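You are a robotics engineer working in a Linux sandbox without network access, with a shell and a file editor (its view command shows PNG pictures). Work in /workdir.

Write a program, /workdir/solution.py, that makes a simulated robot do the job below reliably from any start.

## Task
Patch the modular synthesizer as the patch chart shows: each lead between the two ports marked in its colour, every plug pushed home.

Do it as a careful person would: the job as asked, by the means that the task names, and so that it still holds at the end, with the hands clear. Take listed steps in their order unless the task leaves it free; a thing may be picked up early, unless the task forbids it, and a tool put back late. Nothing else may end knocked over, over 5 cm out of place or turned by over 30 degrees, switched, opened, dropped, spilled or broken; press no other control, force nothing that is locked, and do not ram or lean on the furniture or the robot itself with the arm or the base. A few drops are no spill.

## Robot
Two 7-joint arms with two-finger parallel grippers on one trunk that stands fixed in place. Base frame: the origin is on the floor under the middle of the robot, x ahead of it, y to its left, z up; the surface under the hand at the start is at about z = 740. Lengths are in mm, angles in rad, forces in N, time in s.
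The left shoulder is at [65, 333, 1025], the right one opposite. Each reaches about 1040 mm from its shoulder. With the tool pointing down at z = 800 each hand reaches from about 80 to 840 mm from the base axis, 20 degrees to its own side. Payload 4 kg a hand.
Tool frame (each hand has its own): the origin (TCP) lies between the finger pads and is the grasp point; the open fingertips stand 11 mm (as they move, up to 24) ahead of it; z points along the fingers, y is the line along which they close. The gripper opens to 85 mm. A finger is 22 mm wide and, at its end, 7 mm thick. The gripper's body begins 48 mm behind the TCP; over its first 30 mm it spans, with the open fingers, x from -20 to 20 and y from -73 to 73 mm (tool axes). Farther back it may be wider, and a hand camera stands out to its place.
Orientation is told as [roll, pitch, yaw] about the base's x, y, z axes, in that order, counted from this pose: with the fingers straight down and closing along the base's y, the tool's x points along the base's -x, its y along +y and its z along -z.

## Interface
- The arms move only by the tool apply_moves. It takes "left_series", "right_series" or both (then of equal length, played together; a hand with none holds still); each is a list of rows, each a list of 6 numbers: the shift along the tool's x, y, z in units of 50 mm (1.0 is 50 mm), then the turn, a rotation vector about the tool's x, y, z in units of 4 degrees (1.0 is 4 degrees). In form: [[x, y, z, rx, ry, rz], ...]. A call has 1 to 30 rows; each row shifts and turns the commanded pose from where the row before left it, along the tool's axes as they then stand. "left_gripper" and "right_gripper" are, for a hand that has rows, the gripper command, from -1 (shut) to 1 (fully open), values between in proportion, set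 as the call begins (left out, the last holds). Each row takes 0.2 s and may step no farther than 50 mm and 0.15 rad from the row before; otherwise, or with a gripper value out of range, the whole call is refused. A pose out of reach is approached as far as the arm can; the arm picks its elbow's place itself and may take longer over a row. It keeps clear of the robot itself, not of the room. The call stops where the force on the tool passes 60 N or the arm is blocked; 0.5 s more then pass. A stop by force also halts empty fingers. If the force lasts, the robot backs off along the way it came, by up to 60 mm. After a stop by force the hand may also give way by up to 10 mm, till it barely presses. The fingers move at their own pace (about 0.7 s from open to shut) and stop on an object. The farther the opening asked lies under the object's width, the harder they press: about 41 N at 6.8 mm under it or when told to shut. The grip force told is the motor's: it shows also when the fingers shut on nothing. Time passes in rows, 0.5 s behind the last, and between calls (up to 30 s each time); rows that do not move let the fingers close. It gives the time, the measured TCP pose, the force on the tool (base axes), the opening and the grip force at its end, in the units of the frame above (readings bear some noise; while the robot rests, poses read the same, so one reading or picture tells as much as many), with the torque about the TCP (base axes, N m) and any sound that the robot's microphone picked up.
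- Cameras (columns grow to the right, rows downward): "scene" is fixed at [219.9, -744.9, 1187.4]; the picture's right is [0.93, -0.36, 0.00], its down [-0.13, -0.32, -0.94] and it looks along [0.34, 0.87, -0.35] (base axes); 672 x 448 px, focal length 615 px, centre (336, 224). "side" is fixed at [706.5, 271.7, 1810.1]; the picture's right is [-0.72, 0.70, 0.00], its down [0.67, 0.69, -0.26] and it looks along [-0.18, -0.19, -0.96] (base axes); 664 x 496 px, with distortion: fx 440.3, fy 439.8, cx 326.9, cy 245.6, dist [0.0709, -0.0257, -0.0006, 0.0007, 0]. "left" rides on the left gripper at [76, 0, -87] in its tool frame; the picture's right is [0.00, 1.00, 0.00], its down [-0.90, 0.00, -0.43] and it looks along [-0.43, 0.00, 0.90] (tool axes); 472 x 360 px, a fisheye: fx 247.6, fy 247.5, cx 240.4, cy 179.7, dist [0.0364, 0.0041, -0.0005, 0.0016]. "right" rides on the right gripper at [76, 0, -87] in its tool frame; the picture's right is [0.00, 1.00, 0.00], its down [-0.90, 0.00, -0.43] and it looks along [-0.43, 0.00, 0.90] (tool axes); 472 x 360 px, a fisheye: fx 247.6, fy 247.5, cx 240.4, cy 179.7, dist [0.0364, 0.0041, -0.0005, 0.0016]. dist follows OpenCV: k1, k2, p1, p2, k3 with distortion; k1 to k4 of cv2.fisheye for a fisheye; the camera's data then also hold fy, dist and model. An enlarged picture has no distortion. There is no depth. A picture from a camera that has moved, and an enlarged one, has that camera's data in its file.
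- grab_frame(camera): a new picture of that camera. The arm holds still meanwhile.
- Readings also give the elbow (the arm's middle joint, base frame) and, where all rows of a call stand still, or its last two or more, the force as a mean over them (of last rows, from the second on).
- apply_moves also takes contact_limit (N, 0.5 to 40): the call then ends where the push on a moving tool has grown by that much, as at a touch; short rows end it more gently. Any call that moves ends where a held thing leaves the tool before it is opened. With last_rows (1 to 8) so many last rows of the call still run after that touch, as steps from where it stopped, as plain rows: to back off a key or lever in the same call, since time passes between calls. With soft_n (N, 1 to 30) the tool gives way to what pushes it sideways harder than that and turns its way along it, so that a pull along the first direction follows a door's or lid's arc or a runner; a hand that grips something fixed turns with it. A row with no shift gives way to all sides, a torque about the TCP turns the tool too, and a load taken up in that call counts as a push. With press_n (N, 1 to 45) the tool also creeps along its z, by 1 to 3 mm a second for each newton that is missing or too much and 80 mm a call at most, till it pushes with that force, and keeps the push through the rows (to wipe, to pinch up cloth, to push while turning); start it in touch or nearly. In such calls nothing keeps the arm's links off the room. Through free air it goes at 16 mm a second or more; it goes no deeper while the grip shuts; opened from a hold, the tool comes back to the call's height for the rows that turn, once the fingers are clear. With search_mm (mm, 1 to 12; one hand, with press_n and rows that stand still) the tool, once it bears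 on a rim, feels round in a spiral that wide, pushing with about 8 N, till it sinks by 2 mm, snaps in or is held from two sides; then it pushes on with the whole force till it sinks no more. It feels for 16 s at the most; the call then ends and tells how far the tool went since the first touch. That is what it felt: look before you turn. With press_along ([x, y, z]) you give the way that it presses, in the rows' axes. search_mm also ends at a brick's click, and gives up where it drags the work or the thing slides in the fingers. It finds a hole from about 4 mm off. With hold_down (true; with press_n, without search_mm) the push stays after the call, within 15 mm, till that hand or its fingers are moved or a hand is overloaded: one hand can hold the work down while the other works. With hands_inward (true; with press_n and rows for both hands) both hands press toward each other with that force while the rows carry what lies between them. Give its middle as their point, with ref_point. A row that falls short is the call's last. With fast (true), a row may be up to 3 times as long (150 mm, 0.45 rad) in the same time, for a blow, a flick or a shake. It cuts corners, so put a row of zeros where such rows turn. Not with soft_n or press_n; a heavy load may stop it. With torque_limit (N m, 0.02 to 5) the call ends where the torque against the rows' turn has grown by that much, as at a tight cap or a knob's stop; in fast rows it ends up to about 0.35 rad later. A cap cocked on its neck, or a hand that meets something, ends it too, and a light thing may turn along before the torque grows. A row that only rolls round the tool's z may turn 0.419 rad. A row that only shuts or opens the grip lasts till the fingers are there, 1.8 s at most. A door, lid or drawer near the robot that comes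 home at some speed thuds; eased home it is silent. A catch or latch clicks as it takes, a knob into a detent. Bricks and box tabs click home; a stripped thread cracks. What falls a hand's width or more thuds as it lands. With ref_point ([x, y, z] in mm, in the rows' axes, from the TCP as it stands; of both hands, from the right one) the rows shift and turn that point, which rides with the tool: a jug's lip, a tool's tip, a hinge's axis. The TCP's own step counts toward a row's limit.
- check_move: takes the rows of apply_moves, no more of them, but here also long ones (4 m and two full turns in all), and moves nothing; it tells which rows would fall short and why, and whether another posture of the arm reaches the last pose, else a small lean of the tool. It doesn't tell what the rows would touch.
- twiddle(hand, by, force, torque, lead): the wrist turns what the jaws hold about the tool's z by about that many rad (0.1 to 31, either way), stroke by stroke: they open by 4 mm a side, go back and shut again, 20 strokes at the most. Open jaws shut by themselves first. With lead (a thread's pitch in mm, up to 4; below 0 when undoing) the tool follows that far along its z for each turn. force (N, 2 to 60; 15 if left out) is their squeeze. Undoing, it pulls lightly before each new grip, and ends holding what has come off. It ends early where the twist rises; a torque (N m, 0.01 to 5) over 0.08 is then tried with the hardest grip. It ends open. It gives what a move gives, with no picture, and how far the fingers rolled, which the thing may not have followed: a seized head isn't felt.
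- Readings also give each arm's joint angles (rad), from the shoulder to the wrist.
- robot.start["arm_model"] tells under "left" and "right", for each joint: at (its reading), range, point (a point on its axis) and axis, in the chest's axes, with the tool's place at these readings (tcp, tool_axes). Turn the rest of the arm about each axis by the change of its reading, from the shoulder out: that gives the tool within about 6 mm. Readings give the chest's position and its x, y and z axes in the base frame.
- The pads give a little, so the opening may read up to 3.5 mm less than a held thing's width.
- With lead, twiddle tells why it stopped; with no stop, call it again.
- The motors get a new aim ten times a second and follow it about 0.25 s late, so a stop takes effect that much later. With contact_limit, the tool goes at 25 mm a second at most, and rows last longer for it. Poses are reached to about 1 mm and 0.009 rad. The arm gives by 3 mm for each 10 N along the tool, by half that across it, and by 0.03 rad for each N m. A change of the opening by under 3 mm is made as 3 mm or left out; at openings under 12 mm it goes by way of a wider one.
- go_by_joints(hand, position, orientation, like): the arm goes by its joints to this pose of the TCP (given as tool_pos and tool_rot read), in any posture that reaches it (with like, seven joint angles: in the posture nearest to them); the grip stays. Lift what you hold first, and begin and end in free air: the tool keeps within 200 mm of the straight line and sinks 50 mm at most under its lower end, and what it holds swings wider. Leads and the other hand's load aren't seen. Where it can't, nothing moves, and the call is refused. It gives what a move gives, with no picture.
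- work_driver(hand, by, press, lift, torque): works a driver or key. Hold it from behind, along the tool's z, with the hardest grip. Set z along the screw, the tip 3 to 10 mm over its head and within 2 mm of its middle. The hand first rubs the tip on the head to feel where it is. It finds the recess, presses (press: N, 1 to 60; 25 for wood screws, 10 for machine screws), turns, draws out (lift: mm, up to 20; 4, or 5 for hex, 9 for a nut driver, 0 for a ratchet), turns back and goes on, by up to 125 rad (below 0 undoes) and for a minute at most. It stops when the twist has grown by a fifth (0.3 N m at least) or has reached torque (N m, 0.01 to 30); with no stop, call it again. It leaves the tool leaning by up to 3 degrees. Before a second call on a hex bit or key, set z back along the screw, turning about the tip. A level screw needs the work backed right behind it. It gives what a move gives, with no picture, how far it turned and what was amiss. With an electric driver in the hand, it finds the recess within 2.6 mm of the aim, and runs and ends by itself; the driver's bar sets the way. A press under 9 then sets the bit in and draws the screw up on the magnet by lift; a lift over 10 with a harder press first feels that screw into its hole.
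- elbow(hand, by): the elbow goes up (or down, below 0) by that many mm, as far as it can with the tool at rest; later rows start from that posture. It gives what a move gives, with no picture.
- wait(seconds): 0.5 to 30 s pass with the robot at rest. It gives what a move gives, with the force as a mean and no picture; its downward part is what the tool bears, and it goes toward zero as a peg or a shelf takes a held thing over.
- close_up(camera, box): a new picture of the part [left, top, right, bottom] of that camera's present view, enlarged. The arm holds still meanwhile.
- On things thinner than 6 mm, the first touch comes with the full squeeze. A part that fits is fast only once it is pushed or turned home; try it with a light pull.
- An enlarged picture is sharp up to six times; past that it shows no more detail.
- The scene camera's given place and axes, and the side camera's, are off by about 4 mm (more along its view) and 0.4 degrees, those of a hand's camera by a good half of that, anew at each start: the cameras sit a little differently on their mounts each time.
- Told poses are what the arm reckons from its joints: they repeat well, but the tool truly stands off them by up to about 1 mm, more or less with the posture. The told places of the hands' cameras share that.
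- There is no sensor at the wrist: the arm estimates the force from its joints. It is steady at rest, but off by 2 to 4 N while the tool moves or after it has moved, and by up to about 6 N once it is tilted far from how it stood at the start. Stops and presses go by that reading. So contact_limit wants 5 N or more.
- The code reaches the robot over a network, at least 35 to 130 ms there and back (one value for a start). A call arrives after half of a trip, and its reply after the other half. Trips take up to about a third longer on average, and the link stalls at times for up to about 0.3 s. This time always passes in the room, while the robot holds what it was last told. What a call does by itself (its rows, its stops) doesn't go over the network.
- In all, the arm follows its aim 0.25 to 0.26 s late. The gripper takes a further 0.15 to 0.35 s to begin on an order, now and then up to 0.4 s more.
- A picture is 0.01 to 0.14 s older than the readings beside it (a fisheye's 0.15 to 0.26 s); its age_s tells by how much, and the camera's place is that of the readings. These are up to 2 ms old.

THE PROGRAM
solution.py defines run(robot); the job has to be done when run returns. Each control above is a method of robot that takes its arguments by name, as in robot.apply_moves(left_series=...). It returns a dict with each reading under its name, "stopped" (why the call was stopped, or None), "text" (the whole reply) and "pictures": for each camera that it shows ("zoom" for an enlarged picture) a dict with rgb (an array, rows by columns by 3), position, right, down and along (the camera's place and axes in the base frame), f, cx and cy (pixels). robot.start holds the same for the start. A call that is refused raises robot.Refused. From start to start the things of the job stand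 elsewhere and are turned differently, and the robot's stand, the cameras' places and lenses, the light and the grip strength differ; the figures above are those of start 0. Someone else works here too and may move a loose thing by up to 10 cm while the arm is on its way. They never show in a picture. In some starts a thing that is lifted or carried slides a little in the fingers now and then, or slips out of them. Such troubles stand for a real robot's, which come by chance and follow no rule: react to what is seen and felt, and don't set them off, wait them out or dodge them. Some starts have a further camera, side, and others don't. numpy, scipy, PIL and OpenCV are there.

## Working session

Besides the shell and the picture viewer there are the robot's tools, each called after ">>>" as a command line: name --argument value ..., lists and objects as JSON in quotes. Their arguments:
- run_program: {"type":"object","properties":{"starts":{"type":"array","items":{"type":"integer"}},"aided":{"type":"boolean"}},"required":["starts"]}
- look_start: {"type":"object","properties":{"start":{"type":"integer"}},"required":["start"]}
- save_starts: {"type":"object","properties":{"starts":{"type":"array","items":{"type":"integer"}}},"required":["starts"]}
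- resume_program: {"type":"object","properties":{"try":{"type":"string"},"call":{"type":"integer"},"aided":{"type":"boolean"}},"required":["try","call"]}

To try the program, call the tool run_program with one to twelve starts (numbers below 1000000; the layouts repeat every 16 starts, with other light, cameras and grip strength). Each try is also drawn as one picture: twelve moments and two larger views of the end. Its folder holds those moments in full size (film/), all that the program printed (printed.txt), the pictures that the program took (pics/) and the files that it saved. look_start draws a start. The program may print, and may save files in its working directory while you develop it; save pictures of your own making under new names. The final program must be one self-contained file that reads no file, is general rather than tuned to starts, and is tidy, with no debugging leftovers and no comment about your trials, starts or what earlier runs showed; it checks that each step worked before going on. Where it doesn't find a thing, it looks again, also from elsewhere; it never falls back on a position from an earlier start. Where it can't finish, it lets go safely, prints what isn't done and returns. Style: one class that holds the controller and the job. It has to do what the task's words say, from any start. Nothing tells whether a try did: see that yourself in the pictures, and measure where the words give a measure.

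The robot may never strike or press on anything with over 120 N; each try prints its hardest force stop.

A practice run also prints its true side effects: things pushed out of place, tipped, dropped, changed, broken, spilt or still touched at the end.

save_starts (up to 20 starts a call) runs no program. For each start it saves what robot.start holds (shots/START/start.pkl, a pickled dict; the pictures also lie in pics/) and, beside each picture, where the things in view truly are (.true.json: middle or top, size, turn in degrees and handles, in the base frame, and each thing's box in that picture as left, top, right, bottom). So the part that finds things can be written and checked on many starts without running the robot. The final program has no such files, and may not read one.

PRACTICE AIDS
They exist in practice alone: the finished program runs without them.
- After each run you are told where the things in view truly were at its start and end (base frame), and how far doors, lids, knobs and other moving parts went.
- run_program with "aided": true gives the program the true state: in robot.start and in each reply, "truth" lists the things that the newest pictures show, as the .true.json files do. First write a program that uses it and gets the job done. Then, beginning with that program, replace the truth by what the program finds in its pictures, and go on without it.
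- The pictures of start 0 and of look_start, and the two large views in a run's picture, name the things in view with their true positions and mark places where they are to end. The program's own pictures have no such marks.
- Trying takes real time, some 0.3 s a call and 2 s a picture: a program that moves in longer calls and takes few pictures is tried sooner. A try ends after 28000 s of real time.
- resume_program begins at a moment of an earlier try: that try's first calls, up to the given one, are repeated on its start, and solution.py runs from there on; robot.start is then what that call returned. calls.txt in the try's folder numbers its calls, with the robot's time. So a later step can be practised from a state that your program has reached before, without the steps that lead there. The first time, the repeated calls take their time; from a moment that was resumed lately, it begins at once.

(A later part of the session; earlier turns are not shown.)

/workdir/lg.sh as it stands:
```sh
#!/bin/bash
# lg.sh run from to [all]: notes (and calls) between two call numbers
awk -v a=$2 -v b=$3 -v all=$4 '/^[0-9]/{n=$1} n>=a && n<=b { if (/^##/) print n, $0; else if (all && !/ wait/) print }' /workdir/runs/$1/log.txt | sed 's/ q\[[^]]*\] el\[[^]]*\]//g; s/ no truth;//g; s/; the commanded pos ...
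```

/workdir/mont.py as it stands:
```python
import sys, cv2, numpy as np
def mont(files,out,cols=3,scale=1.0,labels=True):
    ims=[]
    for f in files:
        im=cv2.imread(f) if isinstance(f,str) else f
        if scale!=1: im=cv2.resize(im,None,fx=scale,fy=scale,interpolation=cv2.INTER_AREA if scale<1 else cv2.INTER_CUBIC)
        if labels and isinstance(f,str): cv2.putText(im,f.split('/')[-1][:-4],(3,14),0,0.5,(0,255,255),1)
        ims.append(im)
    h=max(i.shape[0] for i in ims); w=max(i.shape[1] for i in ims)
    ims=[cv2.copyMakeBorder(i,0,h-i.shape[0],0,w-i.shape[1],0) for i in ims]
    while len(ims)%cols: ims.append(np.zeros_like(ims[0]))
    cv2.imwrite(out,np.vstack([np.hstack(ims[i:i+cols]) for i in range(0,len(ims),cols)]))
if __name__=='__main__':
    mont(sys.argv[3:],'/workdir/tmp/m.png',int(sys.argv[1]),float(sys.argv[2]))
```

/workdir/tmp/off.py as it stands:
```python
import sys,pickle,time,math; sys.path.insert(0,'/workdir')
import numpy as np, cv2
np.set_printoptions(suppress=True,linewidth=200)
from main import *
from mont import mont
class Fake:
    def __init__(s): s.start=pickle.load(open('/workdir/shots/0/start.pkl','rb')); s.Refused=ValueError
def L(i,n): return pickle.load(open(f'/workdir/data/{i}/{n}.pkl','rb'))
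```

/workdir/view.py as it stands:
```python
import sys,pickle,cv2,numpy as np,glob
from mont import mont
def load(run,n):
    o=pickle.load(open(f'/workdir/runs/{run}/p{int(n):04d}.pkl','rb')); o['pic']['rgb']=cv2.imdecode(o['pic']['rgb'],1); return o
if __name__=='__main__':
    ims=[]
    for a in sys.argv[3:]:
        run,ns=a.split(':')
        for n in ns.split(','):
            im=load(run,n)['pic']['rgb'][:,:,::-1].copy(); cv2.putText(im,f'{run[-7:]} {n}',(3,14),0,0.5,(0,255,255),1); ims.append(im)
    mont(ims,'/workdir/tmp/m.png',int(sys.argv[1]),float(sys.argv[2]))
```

View /workdir/runs/035_start4006/film.png

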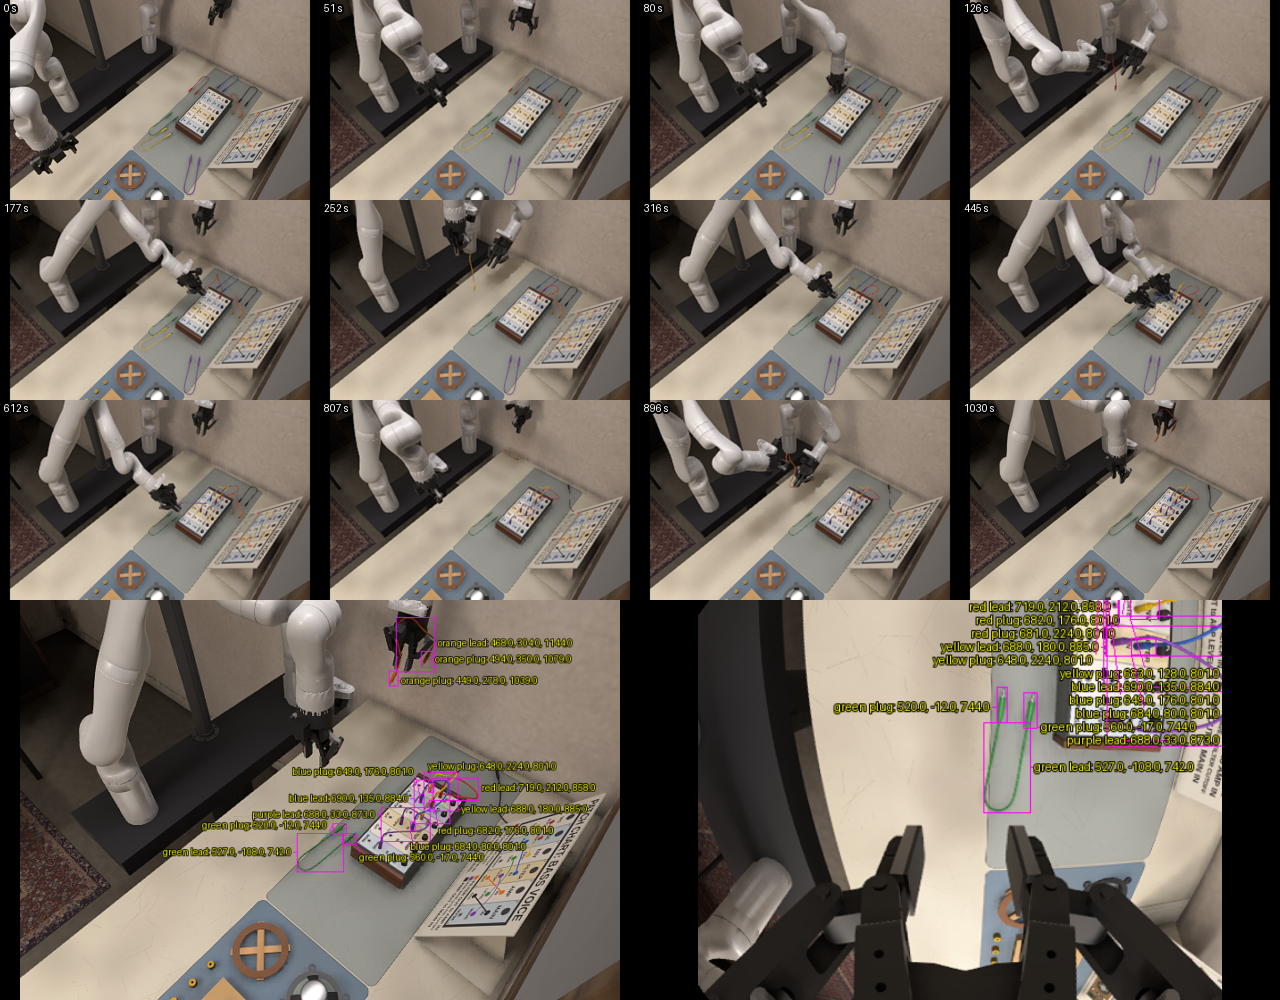

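```bash
cd /workdir; W=260 ./lg.sh 035_start4006 457 516 all | cut -c1-230; python3 view.py 4 0.62 035_start4006:464,466,468,474,478,498,514,516
```

```text
457 t891 apply |r n1 [415.2  -1.2 869.3] w8.7 F[-0.  3.  1.] 
457 STEP orange {'across', 'upright'}
458 t894 apply |l n8 [ 399.4  124.7 1015.5] w8.7 F[-0.  0.  2.] |r n8 [ 399.4  -58.  1005.4] w8.7 F[ 1.  3. -0.] 
459 t896 apply |l n9 [400.8  27.8 880.6] w8.7 F[-1.  1.  2.] |r n9 [ 400.3  -57.6 1074.8] w8.7 F[ 0.  3. -1.] 
460 t898 apply |l n1 [400.7  27.9 880.6] w40.9 F[-1.  0.  2.] 
461 t899 apply |l n6 [399.8 105.4 890.5] w40.9 F[ 1. -0. -1.] 
462 STEP orange {-, 'upright'}
463 t902 apply |l n3 [354.5 103.2 870.1] w40.9 F[0. 0. 0.] 
464 close_up 'left'
465 t904 apply |l n4 [446.1 102.8 869.4] w40.9 F[-0. -0. -0.] 
466 close_up 'left'
466 dangling [384.5   2.1 855.5] lean [ 3.2 14.4] 0.9 no truth
467 t906 apply |l n6 [381.7  35.6 906.2] w40.9 F[0. 1. 1.] 
468 close_up 'left'
469 t908 apply |l n6 [382.6  11.  874.7] w40.9 F[0. 1. 0.] 
470 t909 apply |l n1 [382.6  11.1 874.7] w0.0 F[0. 1. 0.] 
471 t910 apply |l n1 [382.5  11.1 874.8] w40.3 F[0. 1. 0.] 
471 TROUBLE the dangling orange plug was missed
471 STEP orange {-, 'upright'}
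472 t912 apply |l n5 [380.4  51.1 918.7] w40.3 F[1. 1. 1.] 
473 t914 apply |l n4 [355.3 102.1 870.3] w40.3 F[ 1. -2.  0.] 
474 close_up 'left'
475 t915 apply |l n4 [445.2 103.3 869.4] w40.3 F[-1.  0. -1.] 
476 close_up 'left'
476 dangling [380.8  -9.  851.6] lean [ 1.4 13.1] 0.87 no truth
477 t917 apply |l n6 [379.9  25.4 901.8] w40.3 F[-0.  1.  0.] 
478 close_up 'left'
479 t919 apply |l n6 [379.9  -1.  870.3] w40.3 F[0. 3. 1.] 
480 t920 apply |l n1 [380.   -1.  870.4] w0.0 F[2. 2. 0.] 
481 t922 apply |l n1 [380.   -1.  870.5] w40.0 F[2. 2. 0.] 
481 TROUBLE the dangling orange plug was missed
481 STEP orange {-, 'upright'}
482 t923 apply |l n5 [379.2  38.3 916.6] w40.0 F[-0. -0. -3.] 
483 t925 apply |l n4 [355.5 102.5 869.7] w40.0 F[-0.  1.  1.] 
484 close_up 'left'
485 t926 apply |l n4 [445.  103.2 869.4] w40.0 F[-1.  0.  2.] 
486 close_up 'left'
486 dangling [380.5 -11.4 849.2] lean [ 0.8 13.1] 0.9 no truth
487 t928 apply |l n6 [379.2  22.7 899.6] w40.0 F[-1.  2. -0.] 
488 close_up 'left'
489 t930 apply |l n6 [379.2  -3.5 867.8] w40.0 F[-0.  3. -0.] 
490 t931 apply |l n1 [379.3  -3.4 867.9] w0.0 F[-0.  3. -0.] 
491 t933 apply |l n1 [379.3  -3.4 867.9] w40.0 F[-0.  3. -0.] 
491 TROUBLE the dangling orange plug was missed
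491 STEP orange {-, 'upright'}
492 t934 apply |l n5 [380.4  35.4 915.4] w40.0 F[ 1. -1. -1.] 
493 t936 apply |l n4 [354.8 102.9 870.1] w40.0 F[ 1. -2. -0.] 
494 close_up 'left'
495 t937 apply |l n4 [444.5 102.1 869.8] w40.0 F[-1.  0.  0.] 
496 close_up 'left'
496 dangling [380.2 -11.7 848.8] lean [ 0.5 13.1] 0.9 no truth
497 t939 apply |l n6 [380.5  23.4 899.8] w40.0 F[1. 1. 0.] 
498 close_up 'left'
499 t941 apply |l n6 [379.6  -3.9 867.8] w40.0 F[-0.  2.  0.] 
500 t942 apply |l n1 [379.7  -3.9 867.9] w9.3 F[-0.  2.  0.] 
500 STEP orange {'upright', 'upright'}
501 t945 apply |l n8 [450.   76.1 955.4] w8.7 F[-0.  2. -2.] |r n8 [450.1 -75.1 954.6] w0.0 F[1. 2. 1.] stopped in row 8 (right hand): the held thing left the tool
502 TROUBLE the lead slipped out of the right hand
502 STEP orange {'upright', -}
503 t949 go_by |r n0 [ 449.8 -122.3  983.2] w0.0 F[ 1.  2. -0.] 
504 t950 go_by |r n0 [ 450.  -170.3 1012.6] w0.0 F[2. 2. 0.] 
505 t954 go_by |r n0 [ 450.1 -265.6 1070.3] w0.0 F[-0.  2.  0.] 
506 t957 go_by |l n0 [ 424.8   67.3 1015.8] w8.7 F[-1.  0. -1.] 
507 t958 go_by |l n0 [ 399.9   58.1 1075.3] w8.7 F[-0.  0.  1.] 
508 t962 go_by |r n0 [ 399.9 -145.1  934.9] w0.0 F[1. 2. 0.] 
509 t963 apply |r n4 [ 354.  -102.7  870.2] w40.0 F[-0.  2.  0.] 
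510 close_up 'right'
511 t964 apply |r n4 [ 445.9 -102.3  869.8] w40.0 F[ 0.  2. -0.] 
512 close_up 'right'
513 t966 apply |r n5 [ 329.1 -153.   870.8] w40.0 F[-0.  2. -1.] 
514 close_up 'right'
515 t968 apply |r n6 [ 470.5 -154.   869.1] w40.0 F[0. 2. 0.] 
516 close_up 'right'
516 TROUBLE no orange plug was seen dangling
516 STEP orange {'upright', -}
```

View /workdir/tmp/m.png

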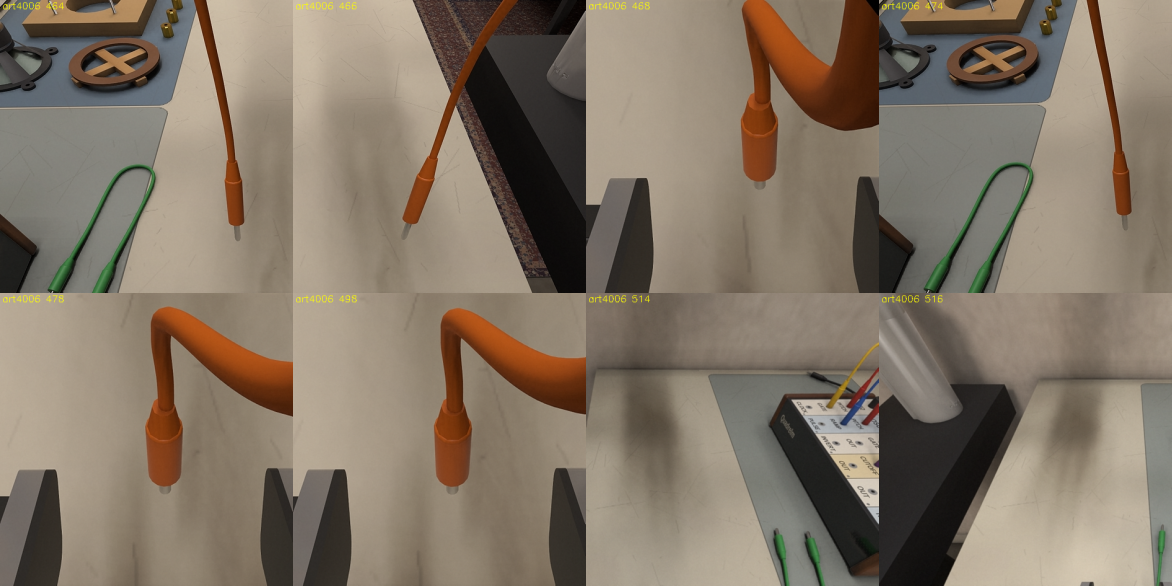

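```bash
cd /workdir; cat > tmp/dg.py <<'E'
import re,glob,numpy as np
R=[]
for f in sorted(glob.glob('/workdir/runs/03[1-9]*/log.txt')+glob.glob('/workdir/runs/0[4-9]*/log.txt')):
    L=[l for l in open(f) if l.startswith('##')]
    for i,l in enumerate(L):
        m=re.match(r'## dangling \[(.*?)\] lean \[(.*?)\] ([\d.]+)',l)
        if not m: continue
        st=[x for x in L[:i] if 'STEP' in x][-1]; h=eval(st[st.index('{'):]); taker='left' if h['left'] is None else 'right'; hold=h['left'] or h['right']
        p=np.array(m[1].split(),float); le=np.array(m[2].split(),float); s=1 if taker=='left' else -1
        nxt=L[i+1].strip() if i+1<len(L) else ''
        R.append((f.split('/')[-2],hold,round(p[1]*s),round(p[0]-400),round(le[1]*s),round(le[0]),'TROUBLE' in nxt and nxt[11:]))
print(len(R))
for hold in('across','upright'):
    A=np.array([r[2:6] for r in R if r[1]==hold and not r[0].startswith('034')]); print(hold,len(A)); print(np.percentile(A,[0,2,10,50,90,98,100],axis=0).T)
for r in R:
    if (r[6] or r[4]>7) and not r[0].startswith('034'): print(r)
E
python3 tmp/dg.py
```

```text
419
across 168
[[-27.   -14.32  -7.    -4.    -1.     1.     1.  ]
 [-22.   -13.66 -12.   -10.     6.     8.66  38.  ]
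 [-16.    -4.    -3.    -2.    -1.     2.66  11.  ]
 [-15.    -6.    -4.    -3.     3.     4.     9.  ]]
upright 170
[[-18.    -8.24  -1.     3.     6.     7.     8.  ]
 [-38.   -18.62  -9.    -5.     7.1   17.86  23.  ]
 [-13.    -7.62  -6.    -4.    -2.    11.48  14.  ]
 [ -8.    -4.62  -2.     1.     3.     7.24  21.  ]]
('031_start134', 'across', -15, 38, 11, -8, False)
('031_start134', 'upright', -18, -38, 9, 21, False)
('035_start4006', 'upright', 2, -16, 14, 3, 'the dangling orange plug was missed')
('035_start4006', 'upright', -9, -19, 13, 1, 'the dangling orange plug was missed')
('035_start4006', 'upright', -11, -20, 13, 1, 'the dangling orange plug was missed')
('035_start4006', 'upright', -12, -20, 13, 0, False)
('035_start4013', 'across', -27, -4, -9, -2, 'the black plug does not hang still')
```

```bash
cd /workdir; cat > tmp/dr.py <<'E'
import re,glob,numpy as np
for f in sorted(glob.glob('/workdir/runs/03[1-9]*/log.txt')+glob.glob('/workdir/runs/0[4-9]*/log.txt')):
    L=open(f).read().split('\n')
    for i,l in enumerate(L):
        if l.startswith('## grasp') and 'draw [' in l and 'NO' not in l:
            w=[re.search(r' w([\d.]+)',x)[1] for x in L[i:i+14] if ' w' in x and not x.startswith('##') and re.search(r' w([\d.]+)',x)]
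            nx=[x[3:60] for x in L[i+1:i+40] if x.startswith(('## lying','## TROUBLE'))][:3]
            print(f.split('/')[-2],L[i-1][9:50],l[9:75],w[-6:]); print('      ',nx)
E
python3 tmp/dr.py | cut -c1-250; W=150 ./lg.sh 035_start4013 330 700 | grep -v "register\|azimuth\|ahead\|standing\|press" | head -70
```

```text
031_start132 green 100 0.73 [603.  -98.8 743.7] err [- c27.7 draw [59.5 -7.5 -0. ] [ 691.2 -115.1] lean[ 8. -6.] ['16.7', '16.7', '3.2', '3.2', '18.1', '18.1']
       ['lying green 100 0.92 [ 747.4 -182.7  743.7] err [ 0.1  0.', 'lying green 20 0.90 [ 746.4 -172.4  743.7] err [ 0.4  0.1']
031_start134 black 100 0.75 [928.  376.  744.6] no tru c18.5 draw [-60.   -0.4  -0. ] [883.1 375. ] lean[-23.   0.] ['17.9', '2.9', '2.9', '17.6', '17.6', '17.6']
       ['lying black 100 0.65 [891.7 396.2 744.6] no truth;', 'lying black 20 0.67 [890.  398.3 744.6] no truth;']
034_start3015 purple 100 0.65 [ 392.8 -162.7  744.5] no c15.9 draw [-45.8  38.7  -0. ] [ 369.8 -137.1] lean[0. 0.] ['18.5', '18.5', '0.0', '0.0', '17.9', '17.9']
       ['lying purple 100 0.76 [ 436.6 -110.7  744.5] no truth; 0.', 'lying purple 20 0.87 [ 433.2 -134.3  744.5] no truth; 0.8']
035_start4004 purple 100 0.72 [ 681.4 -173.1  744.8] no c16.1 draw [-45.1 -39.5  -0. ] [ 632.2 -198.5] lean[0. 0.] ['17.7', '3.3', '2.7', '18.0', '18.0', '18.0']
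       ['lying purple 100 0.59 [ 626.1 -193.6  744.8] no truth;', 'lying purple 100 0.85 [ 540.8 -235.5  744.8] no truth; 0.', 'lying purple 20 0.89 [ 540.7 -234.8  744.8] no truth;']
035_start4004 purple 100 0.59 [ 626.1 -193.6  744.8] no c17.4 draw [-35.4 -48.4  -0. ] [ 587.  -257.4] lean[0. 0.] ['18.0', '0.0', '0.0', '18.0', '18.0', '18.0']
       ['lying purple 100 0.85 [ 540.8 -235.5  744.8] no truth; 0.', 'lying purple 20 0.89 [ 540.7 -234.8  744.8] no truth;']
035_start4004 green 100 0.73 [576.7  34.9 744.8] no tru c18.3 draw [-22.4 -55.7  -0. ] [537.1 -61.5] lean[-8. -2.] ['16.8', '16.8', '2.1', '2.1', '18.0', '18.0']
       ['lying green 100 0.76 [574.4 -22.7 744.8] no truth;', 'lying green 100 0.85 [ 623.1 -113.6  744.8] no truth; 0.8', 'lying green 20 0.86 [563.9 -84.4 744.8] no truth;']
035_start4004 green 100 0.76 [574.4 -22.7 744.8] no tru c16.8 draw [-29.4 -52.3  -0. ] [553.1 -78.6] lean[-8.  0.] ['18.0', '2.7', '2.7', '17.7', '17.7', '17.7']
       ['lying green 100 0.85 [ 623.1 -113.6  744.8] no truth; 0.8', 'lying green 20 0.86 [563.9 -84.4 744.8] no truth;']
035_start4006 orange 100 0.87 [776.6 227.7 745.1] no tr c22.9 draw [-37.   47.3  -0. ] [806.1 273.6] lean[-8.  2.] ['16.7', '2.8', '2.8', '18.0', '18.0', '18.0']
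       ['lying orange 100 0.79 [747.7 276.7 745.1] no truth;', 'lying orange 100 0.78 [635.  392.2 745.1] no truth;']
035_start4006 orange 100 0.79 [747.7 276.7 745.1] no tr c16.7 draw [-52.  30.  -0.] [711.4 323.4] lean[ 0. -2.] ['17.7', '17.7', '18.0', '0.0', '0.0', '18.0']
       ['lying orange 100 0.78 [635.  392.2 745.1] no truth;', 'lying orange 20 0.84 [632.8 413.5 745.1] no truth;', 'TROUBLE the orange plug on the table was missed']
035_start4013 orange 100 0.94 [954.6 382.7 744.5] no tr c53.1 draw [-58.  -15.2  -0. ] [901.9 434.9] lean[-23.  11.] ['16.6', '3.0', '3.0', '17.8', '17.8', '17.8']
       ['lying orange 100 0.77 [997.7 419.7 744.5] no truth;', 'lying orange 100 0.91 [954.5 459.3 744.5] no truth; 0.88 ']
035_start4013 orange 100 0.77 [997.7 419.7 744.5] no tr c21.1 draw [-57.5  17.1  -0. ] [893.8 421.8] lean[-23.   2.] ['17.8', '2.2', '2.2', '17.8', '17.8', '17.8']
       ['lying orange 100 0.91 [954.5 459.3 744.5] no truth; 0.88 ', 'lying orange 100 0.92 [917.7 385.9 744.5] no truth; 0.77 ', 'lying orange 20 0.87 [914.9 387.7 744.5] no truth;']
035_start4013 orange 100 0.91 [954.5 459.3 744.5] no tr c19.1 draw [-55.7 -22.3  -0. ] [896.1 446.9] lean[-23.  -0.] ['17.8', '2.2', '3.0', '17.8', '17.8', '17.8']
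       ['lying orange 100 0.92 [917.7 385.9 744.5] no truth; 0.77 ', 'lying orange 20 0.87 [914.9 387.7 744.5] no truth;']
344 STEP orange {-, -}
349 TROUBLE the orange lead is no longer where it was
349 STEP orange {-, -}
352 wall 547.4191620968566 406.0 card [913.2  89.8 881.8]
352 lying orange 290 0.67 [953.3 386.1 744.5]
353 lying orange 60 0.96 [952.9 385.1 744.5]
355 lying orange 100 0.95 [953.9 383.6 744.5]
355 grasp c51.1 NO draw [-58.6 -12.9  -0. ] [913.4 427.6] lean[-23.  11.]
355 TROUBLE the orange lead lay out of the fingers' reach
355 STEP orange {-, -}
358 wall 547.4191620968566 406.0 card [913.2  89.8 881.8]
358 lying orange 290 0.67 [953.7 386.1 744.5]
359 lying orange 60 0.97 [952.6 385.6 744.5]
361 lying orange 100 0.95 [953.6 383.8 744.5]
361 grasp c52.4 NO draw - [953.6 383.8] lean[-23.  18.]
361 TROUBLE the orange lead lay out of the fingers' reach
361 STEP orange {-, -}
364 wall 547.4191620968566 406.0 card [913.2  89.8 881.8]
364 lying orange 290 0.68 [953.4 385.1 744.5] 0.45 [960.2 538.9 744.5]
365 lying orange 60 0.96 [952.2 385.3 744.5]
366 lying orange 60 0.92 [1021.5  541.4  744.5]
369 TROUBLE the left arm found no way
369 STEP orange {-, -}
372 wall 548.4191620968566 407.0 card [913.2  89.8 881.8]
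372 lying orange 290 0.68 [951.3 383.4 744.5] 0.45 [888.  445.7 744.5]
373 lying orange 60 0.96 [953.5 385.6 744.5]
374 lying orange 60 0.81 [951.4 387.4 744.5]
376 lying orange 100 0.94 [954.6 382.7 744.5]
376 grasp c53.1 draw [-58.  -15.2  -0. ] [901.9 434.9] lean[-23.  11.]
382 touch -0.6
385 STEP orange {-, -}
390 lying orange 100 0.77 [997.7 419.7 744.5]
390 grasp c21.1 draw [-57.5  17.1  -0. ] [893.8 421.8] lean[-23.   2.]
396 touch -0.2
399 STEP orange {-, -}
404 lying orange 100 0.91 [954.5 459.3 744.5] 0.88 [975.5 523.8 744.5]
404 grasp c19.1 draw [-55.7 -22.3  -0. ] [896.1 446.9] lean[-23.  -0.]
410 touch -0.5
413 STEP orange {-, -}
418 lying orange 100 0.92 [917.7 385.9 744.5] 0.77 [970.2 517.7 744.5]
418 grasp c7.1 draw - [917.7 385.9] lean[-23.   9.]
420 lying orange 20 0.87 [914.9 387.7 744.5]
420 grasp c11.6 draw - [914.9 387.7] lean[-23.   9.]
425 touch -0.2
429 STEP orange {'across', -}
435 dangling [393.3  -0.7 895.3] lean [1.  0.3] 0.95 no truth
439 STEP orange {'across', 'upright'}
444 STEP orange {-, 'upright'}
448 dangling [400.4   4.1 875.2] lean [ 7.5 -8.3] 0.89 no truth
452 STEP orange {'upright', 'upright'}
471 STEP orange {-, 'upright'}
488 STEP green {-, -}
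492 lying green 100 0.86 [ 660.8 -103.2  744.5] 0.86 [ 700.9 -103.5  744.5]
492 grasp c1.0 draw - [ 660.8 -103.2] lean[ 0. -0.]
494 lying green 20 0.90 [ 661.7 -103.2  744.5]
494 grasp c6.9 draw - [ 661.7 -103.2] lean[0. 0.]
500 touch 0.7
504 STEP green {-, 'across'}
510 dangling [390.2  -2.2 869.6] lean [-3.4 -2.6] 0.83 no truth
514 STEP green {'upright', 'across'}
519 STEP green {'upright', -}
523 dangling [394.8  -4.5 868.2] lean [2.  3.3] 0.83 no truth
527 STEP green {'upright', 'upright'}
546 STEP green {-, 'upright'}
563 STEP black {-, -}
569 TROUBLE the black lead is no longer where it was
569 STEP black {-, -}
572 wall 547.4845093326679 406.0 card [913.2  89.8 881.8]
572 lying black 290 0.69 [916.1 498.8 744.5] 0.65 [597.9 532.5 744.5]
573 lying black 60 0.85 [914.4 499.6 744.5]
```

```bash
cd /workdir; W=200 ./lg.sh 035_start4015 62 100 all | grep -v "go_by" | cut -c1-200; ./lg.sh 035_start4015 560 600 | grep "(0, 0)\|(1, 0)"; for r in runs/035*; do echo $r $(grep "## press" $r/log.txt | sed 's/.*off \[//; s/\]//' | awk '{printf "%s ", $3}'); done
```

```text
62 t125 apply |l n6 [399.7 105.8 890.1] w39.6 F[ 2. -2.  1.] 
63 STEP red {-, 'upright'}
64 t128 apply |l n3 [355.4 103.  870.8] w39.6 F[ 5. -0.  1.] 
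65 close_up 'left'
66 t130 apply |l n4 [445.1 102.3 869.5] w39.6 F[ 2. -0.  1.] 
67 close_up 'left'
67 dangling [406.7   0.1 867.3] lean [-1.5 -5.2] 0.85 no truth
68 t132 apply |l n5 [406.8  49.2 904. ] w39.6 F[5. 1. 0.] 
69 close_up 'left'
70 t134 apply |l n6 [408.   14.2 882.8] w39.6 F[4. 3. 0.] 
71 t135 apply |l n1 [408.   13.9 883.7] w8.7 F[4. 1. 0.] 
71 STEP red {'upright', 'upright'}
72 t137 apply |l n7 [448.7  76.4 954.4] w8.7 F[0. 0. 0.] |r n7 [449.1 -75.  954.1] w8.7 F[2. 2. 3.] 
79 close_up 'left'
79 register left (0, 0) 0.4 [602.5 214.3 789.5] [ 0. -0.]
81 azimuth -10
82 t155 apply |l n4 [589.8 214.4 859.3] w8.7 F[-1.  2.  1.] 
83 close_up 'left'
83 ahead red 0.25
84 t157 apply |l n3 [590.  214.3 841.6] w8.7 F[ 0. -1.  4.] 
85 t161 apply |l n5 [588.3 214.7 814.3] w8.7 F[-2. -1. -4.] the left tool went since the first touch: [-1.9, -0.1, -17.7] / heard: snap / stopped in row 5 (left hand): it sank and bears again, or is h
87 t163 apply |l n3 [588.9 214.6 815. ] w8.7 F[-6. -1.  3.] 
87 press 30 search True off [-0.8  0.  -4.3]
88 t166 apply |l n1 [589.1 214.6 815.2] w19.5 F[-1. -1.  3.] 
89 t167 apply |l n4 [561.5 214.8 857.9] w19.5 F[1. 1. 3.] 
92 close_up 'left'
92 standing (0, 0) red 0.71 3.5 1.0
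94 close_up 'left'
94 standing (0, 0) red 0.68 3.5 0.97
96 close_up 'left'
96 standing (0, 0) red 0.74 2.5 1.0
96 STEP red {-, 'upright'}
584 standing (0, 0) red 0.74 1.0 1.0
584 standing (1, 0) red 0.72 0.0 1.0
587 standing (0, 0) red 0.72 1.0 1.0
587 standing (1, 0) red 0.29 -0.5 0.03
592 standing (0, 0) red 0.2 9.0 0.0
592 standing (1, 0) red 0.54 1.0 1.0
594 standing (0, 0) red 0.3 1.0 0.8
594 standing (1, 0) red 0.5 2.0 0.94
runs/035_start4001 -0.6 -1.4 -0.5 -1.5 0.1 -0.5 -1.2 -0.3 -0.7 -2.4 -0.2 -1.4 -1.4 0.1
runs/035_start4002 -1.7 -1.4 -0.8 -0.6 -7.2 -1.5 -0.9 -2.2 -0.8 0.5 -1.1 -0.1 -4.2 -1.3
runs/035_start4003 -5.4 -1. -6.3 -2.5 -5.7 -1.7 -1.9 -1.1 -1.3 -1.7 -0.6 -6.6 -5.2 -1.2
runs/035_start4004 -0.9 -1.5 -1.2 -1.1 -0.4 -0.7 -1.3 -1.1 -1.1 -0.1 -0.1 0. -0.7 -1.8
runs/035_start4006 -1.7 -0.7 -0.4 -0.7 -0.5 -2.1 -1. -1.1
runs/035_start4011 -1.3 0.5 -1.1 -3. -1.5 -1.3 -1.6 -1.6 -2. -1.1 -1. -0.2 -6.8 -1.8
runs/035_start4013 -6.5 0.6 -6.9 -3.1 -3.1 -0.9 -0.8 -2. -1.2 -0.5 -1.3 -1. -0.2 -0.2
runs/035_start4015 -4.3 -6.1 -6.8 -1.5 -6.5 -1.6 -6.8 -1.1 -1.8 -1.4 -0.6 -5.7 -6.1 -1.3
```

```bash
cd /workdir; for r in 035_start4015 035_start4001; do grep -B3 -A2 "## press" runs/$r/log.txt | sed 's/ q\[[^]]*\] el\[[^]]*\]//g; s/the [a-z]* tool went since the first touch//; s/stopped in row 5.*//' | cut -c1-130 | head -36; done; sed -n 85,87p runs/035_start4015/calls.txt | cut -c1-400
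```

```text
85 t161 apply |l n5 [588.3 214.7 814.3] w8.7 F[-2. -1. -4.] : [-1.9, -0.1, -17.7] / heard: snap / 
86 t162 wait 
87 t163 apply |l n3 [588.9 214.6 815. ] w8.7 F[-6. -1.  3.] 
## press 30 search True off [-0.8  0.  -4.3]
88 t166 apply |l n1 [589.1 214.6 815.2] w19.5 F[-1. -1.  3.] 
89 t167 apply |l n4 [561.5 214.8 857.9] w19.5 F[1. 1. 3.] MARGIN j4 0.09 
--
107 t199 apply |r n5 [596.6 162.  812.5] w8.7 F[ 6.  3. -4.] : [-0.9, -0.4, -16.2] / heard: snap / 
108 t201 wait 
109 t202 apply |r n3 [596.6 162.  812.5] w8.7 F[ 1. -1.  0.] 
## press 30 search True off [-0.1  0.6 -6.1]
110 t203 apply |r n1 [598.3 162.9 813.9] w19.5 F[3. 1. 2.] 
111 t204 apply |r n4 [568.3 151.5 857.6] w19.5 F[5. 1. 2.] 
--
166 t318 apply |l n5 [555.3 208.1 812.8] w8.7 F[ 1. -1.  4.] MARGIN j4 0.11 : [-1.7, 0.1, -16.6] / heard: snap / 
167 t319 wait 
168 t320 apply |l n3 [555.3 208.1 812.7] w8.7 F[-4. -1. 12.] MARGIN j4 0.11 
## press 30 search True off [-2.  -0.  -6.8]
169 t322 apply |l n1 [555.2 208.  812.8] w19.5 F[ 1. -1.  4.] MARGIN j4 0.11 
170 t324 apply |l n6 [529.1 206.1 890.9] w19.5 F[-1. -0.  2.] MARGIN j4 0.06 
--
187 t356 apply |r n5 [604.5 115.  817. ] w8.7 F[4. 1. 4.] : [-0.4, -0.1, -10.5] / heard: snap / 
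188 t358 wait 
189 t359 apply |r n3 [604.5 115.  817. ] w8.7 F[-1. -3. 10.] 
## press 30 search True off [ 0.5  1.2 -1.5]
190 t360 apply |r n1 [604.4 115.  816.9] w19.5 F[4. 0. 4.] 
191 t362 apply |r n4 [577.6 104.  854.8] w19.5 F[4. 3. 2.] 
--
246 t474 apply |l n5 [564.4 159.4 812.9] w8.7 F[1. 0. 3.] : [-0.8, -0.3, -17.1] / heard: snap / 
247 t475 wait 
248 t476 apply |l n3 [564.4 159.5 812.8] w8.7 F[-4.  1. 11.] 
## press 30 search True off [-0.5 -0.2 -6.5]
249 t478 apply |l n1 [564.4 159.5 812.8] w19.5 F[0. 0. 3.] 
250 t479 apply |l n4 [536.9 155.  855.6] w19.5 F[-1.  1.  3.] 
--
264 t509 apply |r n5 [611.   67.4 816.8] w8.7 F[4. 2. 3.] : [-0.7, 0.2, -10.8] / heard: snap / 
87 t160 apply |l n5 [688.6 217.1 817. ] w8.7 F[-1. -1.  2.] : [-0.5, 0.4, -10.6] / heard: snap / 
88 t161 wait 
89 t162 apply |l n3 [688.7 217.1 817. ] w8.7 F[-7.  0.  9.] 
## press 30 search True off [ 0.1 -0.6 -0.6]
90 t164 apply |l n1 [688.6 217.1 816.8] w19.6 F[-1. -1.  1.] 
91 t165 apply |l n4 [661.5 226.5 853.6] w19.6 F[ 0. -0.  1.] 
--
103 t187 apply |r n5 [681.1 165.6 819. ] w8.7 F[ 1.  2. -0.] : [-1.3, 0.0, -13.2] / heard: snap / 
104 t188 wait 
105 t189 apply |r n3 [681.2 165.7 819. ] w8.7 F[-6. -1.  6.] 
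## press 30 search True off [-1.6  0.1 -1.4]
106 t191 apply |r n1 [681.1 165.5 818.9] w19.6 F[ 0.  2. -0.] 
107 t192 apply |r n4 [654.6 164.2 856.7] w19.6 F[ 0.  0. -2.] 
--
165 t298 apply |l n5 [655.6 221.7 816.9] w8.7 F[-1. -0.  3.] : [-0.3, 0.1, -10.5] / heard: snap / 
166 t299 wait 
167 t300 apply |l n3 [655.5 221.7 816.9] w8.7 F[-5.  1.  8.] 
## press 30 search True off [-0.2 -0.7 -0.5]
168 t302 apply |l n1 [655.6 221.7 817. ] w19.6 F[ 0. -0.  2.] 
169 t303 apply |l n4 [628.4 231.7 853.2] w19.6 F[-0.  0. -1.] 
--
181 t325 apply |r n5 [675.2 117.9 818.7] w8.7 F[-0.  0. -2.] : [-1.6, 0.6, -13.7] / heard: snap / 
182 t326 wait 
183 t328 apply |r n3 [675.2 118.  818.7] w8.7 F[-6. -2.  5.] 
## press 30 search True off [-1.3  0.7 -1.5]
184 t329 apply |r n1 [675.2 117.9 818.7] w19.6 F[ 0.  1. -1.] 
185 t331 apply |r n4 [648.2 116.6 855.8] w19.6 F[ 0.  1. -0.] 
--
241 t440 apply |l n5 [647.8 172.6 817.7] w8.7 F[-2. -1. -0.] : [-0.7, 0.1, -10.2] / heard: snap / 
242 t442 wait 
243 t443 apply |l n3 [647.8 172.6 817.7] w8.7 F[-9. -0.  8.] 
## press 30 search True off [-0.4 -0.6  0.1]
244 t445 apply |l n1 [647.8 172.6 817.6] w19.6 F[-2. -1. -0.] 
245 t446 apply |l n4 [620.7 177.4 853.6] w19.6 F[-2. -0. -0.] 
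--
258 t472 apply |r n5 [668.6  70.5 819.6] w8.7 F[-1. -0.  1.] : [-1.5, 0.0, -13.4] / heard: snap / 
85 160.8 s apply_moves
86 162.2 s wait
87 163.4 s apply_moves
```

```bash
cd /workdir; python3 mkres.py 035_start4015 84 "['red']" "
P.seated={}; P.hold={'left':'upright','right':'upright'}; R=P.robot; h='left'
def show(t,o,pic=False):
    z=''
    if pic:
        R.grab_frame(camera=h); z=[(x['centre'],x.get('tilt')) for x in R.truth if x['name']=='red plug' and x['centre'][2]<830]
    print(t,o['time_s'],o[h+'_tool_pos'],o[h+'_tool_rot'],o[h+'_wrist_force'],o[h+'_moment'],o[h+'_width'],o[h+'_grasp_force'],z); P.state=o
show('before',R.wait(seconds=0.5))
axes=P.pose(h)[1]; down=axes.T@-UP
o=R.apply_moves(left_series=[[0.0]*6]*5,press_n=30,press_along=down.tolist(),search_mm=5); show('press',o); print(o['text'][-420:])
show('wait',R.wait(seconds=0.5),True); show('wait',R.wait(seconds=0.8),True)
for k in range(7): show('down1',R.apply_moves(left_series=[[*(down/50),0,0,0],[0.0]*6,[0.0]*6]),True)
o=R.apply_moves(left_series=[[0.0]*6],left_gripper=20/42.5-1); show('open',o,True); print(o['text'][-200:])
show('wait',R.wait(seconds=0.8),True)
"
```

```text
(no output)
```

>>> resume_program --try "035_start4015" --call 84 --aided true

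```text
start 4015: the program ran to its end; ended at 177 s after 26 calls; force stops 0; side effects: ms case is still touched; ms red a is still touched; picture: runs/036_start4015/film.png
truly, at the start (base frame, mm): red lead middle [515.0, 419.0, 742.0]; red plug middle [480.0, 330.0, 744.0], turned 27.0 degrees; red plug middle [520.0, 324.0, 744.0], turned 135.0 degrees; yellow lead middle [528.0, -241.0, 742.0]; yellow plug middle [503.0, -149.0, 744.0], turned 158.0 degrees; yellow plug middle [543.0, -147.0, 744.0], turned 29.0 degrees; blue lead middle [590.0, 436.0, 742.0]; blue plug middle [575.0, 343.0, 744.0], turned 27.0 degrees; blue plug middle [615.0, 344.0, 744.0], turned 148.0 degrees; green lead middle [633.0, -235.0, 742.0]; green plug middle [594.0, -148.0, 744.0], turned 167.0 degrees; green plug middle [633.0, -140.0, 744.0], turned 38.0 degrees; orange lead middle [669.0, 444.0, 742.0]; orange plug middle [655.0, 353.0, 744.0], turned 15.0 degrees; orange plug middle [695.0, 352.0, 744.0], turned 140.0 degrees; purple lead middle [694.0, -251.0, 742.0]
truly, at the end (base frame, mm): red lead middle [583.0, 147.0, 913.0]; red plug middle [578.0, 65.0, 877.0], turned -128.0 degrees; red plug middle [602.0, 214.0, 801.0], turned 142.0 degrees; yellow lead middle [528.0, -241.0, 742.0]; yellow plug middle [503.0, -149.0, 744.0], turned 158.0 degrees; yellow plug middle [543.0, -147.0, 744.0], turned 29.0 degrees; blue lead middle [590.0, 436.0, 742.0]; blue plug middle [575.0, 343.0, 744.0], turned 27.0 degrees; blue plug middle [615.0, 344.0, 744.0], turned 148.0 degrees; green lead middle [633.0, -235.0, 742.0]; green plug middle [594.0, -148.0, 744.0], turned 167.0 degrees; green plug middle [633.0, -140.0, 744.0], turned 38.0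 degrees; orange lead middle [669.0, 444.0, 742.0]; orange plug middle [655.0, 353.0, 744.0], turned 15.0 degrees; orange plug middle [695.0, 352.0, 744.0], turned 140.0 degrees; purple lead middle [694.0, -251.0, 742.0]
before 157.9 [590.0, 214.2, 841.8] [0.009, 0.921, 3.129] [-0.1, -0.8, 3.8] [-0.04, 0.41, 0.19] 8.7 29.7 
press 162.3 [587.4, 214.8, 812.6] [0.008, 0.985, 3.128] [0.0, -0.9, 4.7] [-0.01, 0.35, 0.07] 8.7 30.0 
.091, -0.499, -0.264]
right_elbow: [227.0, -131.9, 1357.1]
left joints allow a turn about the tool's z of: [2.094, -5.061]
the left tool went since the first touch: [-2.5, 0.1, -17.4]
chest position: [-0.2, 0.0, 1025.0]
chest axes: [[1.0, 0.0, 0.0], [0.0, 1.0, 0.0], [0.0, 0.0, 1.0]]
heard: snap
stopped in row 5 (left hand): it sank and bears again, or is held from two sides; the commanded pose is now the measured one
wait 163.4 [587.4, 214.8, 812.6] [0.009, 0.982, 3.128] [0.3, -1.2, 4.1] [0.0, 0.36, 0.09] 8.7 29.4 [([602.0, 215.0, 801.0], 1)]
wait 164.8 [587.4, 214.8, 812.6] [0.009, 0.982, 3.128] [0.5, -0.8, 4.0] [-0.03, 0.36, 0.06] 8.7 30.2 [([602.0, 215.0, 801.0], 1)]
down1 166.1 [587.3, 214.8, 812.6] [0.008, 0.984, 3.128] [0.0, -0.7, 6.5] [0.0, 0.36, 0.08] 8.7 29.6 [([602.0, 215.0, 801.0], 1)]
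down1 167.4 [587.3, 214.8, 812.6] [0.009, 0.986, 3.128] [-0.7, -0.3, 8.2] [-0.02, 0.33, 0.05] 8.7 29.6 [([602.0, 215.0, 801.0], 1)]
down1 168.7 [587.3, 214.8, 812.6] [0.01, 0.988, 3.129] [-1.0, -0.2, 10.0] [0.0, 0.34, 0.06] 8.7 29.8 [([602.0, 215.0, 801.0], 1)]
down1 169.9 [587.3, 214.7, 812.6] [0.009, 0.988, 3.129] [-3.3, 0.2, 12.5] [0.03, 0.35, 0.11] 8.7 30.2 [([602.0, 215.0, 801.0], 1)]
down1 171.2 [587.3, 214.8, 812.6] [0.01, 0.99, 3.129] [-4.8, -0.4, 14.3] [0.0, 0.35, 0.08] 8.7 29.8 [([602.0, 215.0, 801.0], 1)]
down1 172.5 [587.2, 214.8, 812.5] [0.012, 0.99, 3.131] [-5.4, -0.3, 16.1] [0.02, 0.36, 0.09] 8.7 29.2 [([602.0, 215.0, 801.0], 1)]
down1 173.7 [587.2, 214.8, 812.5] [0.012, 0.991, 3.131] [-5.9, -0.3, 17.5] [0.04, 0.35, 0.11] 8.7 30.0 [([602.0, 215.0, 801.0], 1)]
open 175.4 [587.0, 214.8, 812.5] [0.01, 0.993, 3.129] [-0.2, -1.5, 4.3] [0.06, 0.34, 0.15] 19.5 0.1 [([602.0, 214.0, 801.0], 1)]
right_elbow: [227.0, -131.9, 1357.1]
left joints allow a turn about the tool's z of: [2.094, -5.061]
chest position: [-0.2, 0.0, 1025.0]
chest axes: [[1.0, 0.0, 0.0], [0.0, 1.0, 0.0], [0.0, 0.0, 1.0]]
wait 176.8 [587.1, 214.8, 812.6] [0.01, 0.993, 3.129] [-0.1, -1.4, 4.1] [0.07, 0.35, 0.17] 19.5 0.1 [([602.0, 214.0, 801.0], 1)]
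seated 0 sim 176.8 real 27
```

```bash
cd /workdir; grep -h "^507 \|^459 " runs/035_start4006/log.txt | cut -c1-260; python3 view.py 3 0.6 035_start4006:554; ls runs/035_start4006/film | tail -4; ls runs/035_start4006/pics | tail -3
```

```text
459 t896 apply |l n9 [400.8  27.8 880.6] w8.7 F[-1.  1.  2.] q[ 0.4  0.8  0.5  2.2  1.5 -1.4 -0.2] el[ 334.  205. 1319.] |r n9 [ 400.3  -57.6 1074.8] w8.7 F[ 0.  3. -1.] q[ 0.3  0.2  0.2  2.   2.1 -1.2 -1.1] el[ 143. -314. 1437.] 
507 t958 go_by |l n0 [ 399.9   58.1 1075.3] w8.7 F[-0.  0.  1.] q[ 0.9  0.3  1.1  2.   1.9 -1.5 -0.9] el[ 146.  229. 1424.] 
08_612s.png
09_807s.png
10_896s.png
11_1030s.png
591_zoom.png
607_zoom.json
607_zoom.png
```

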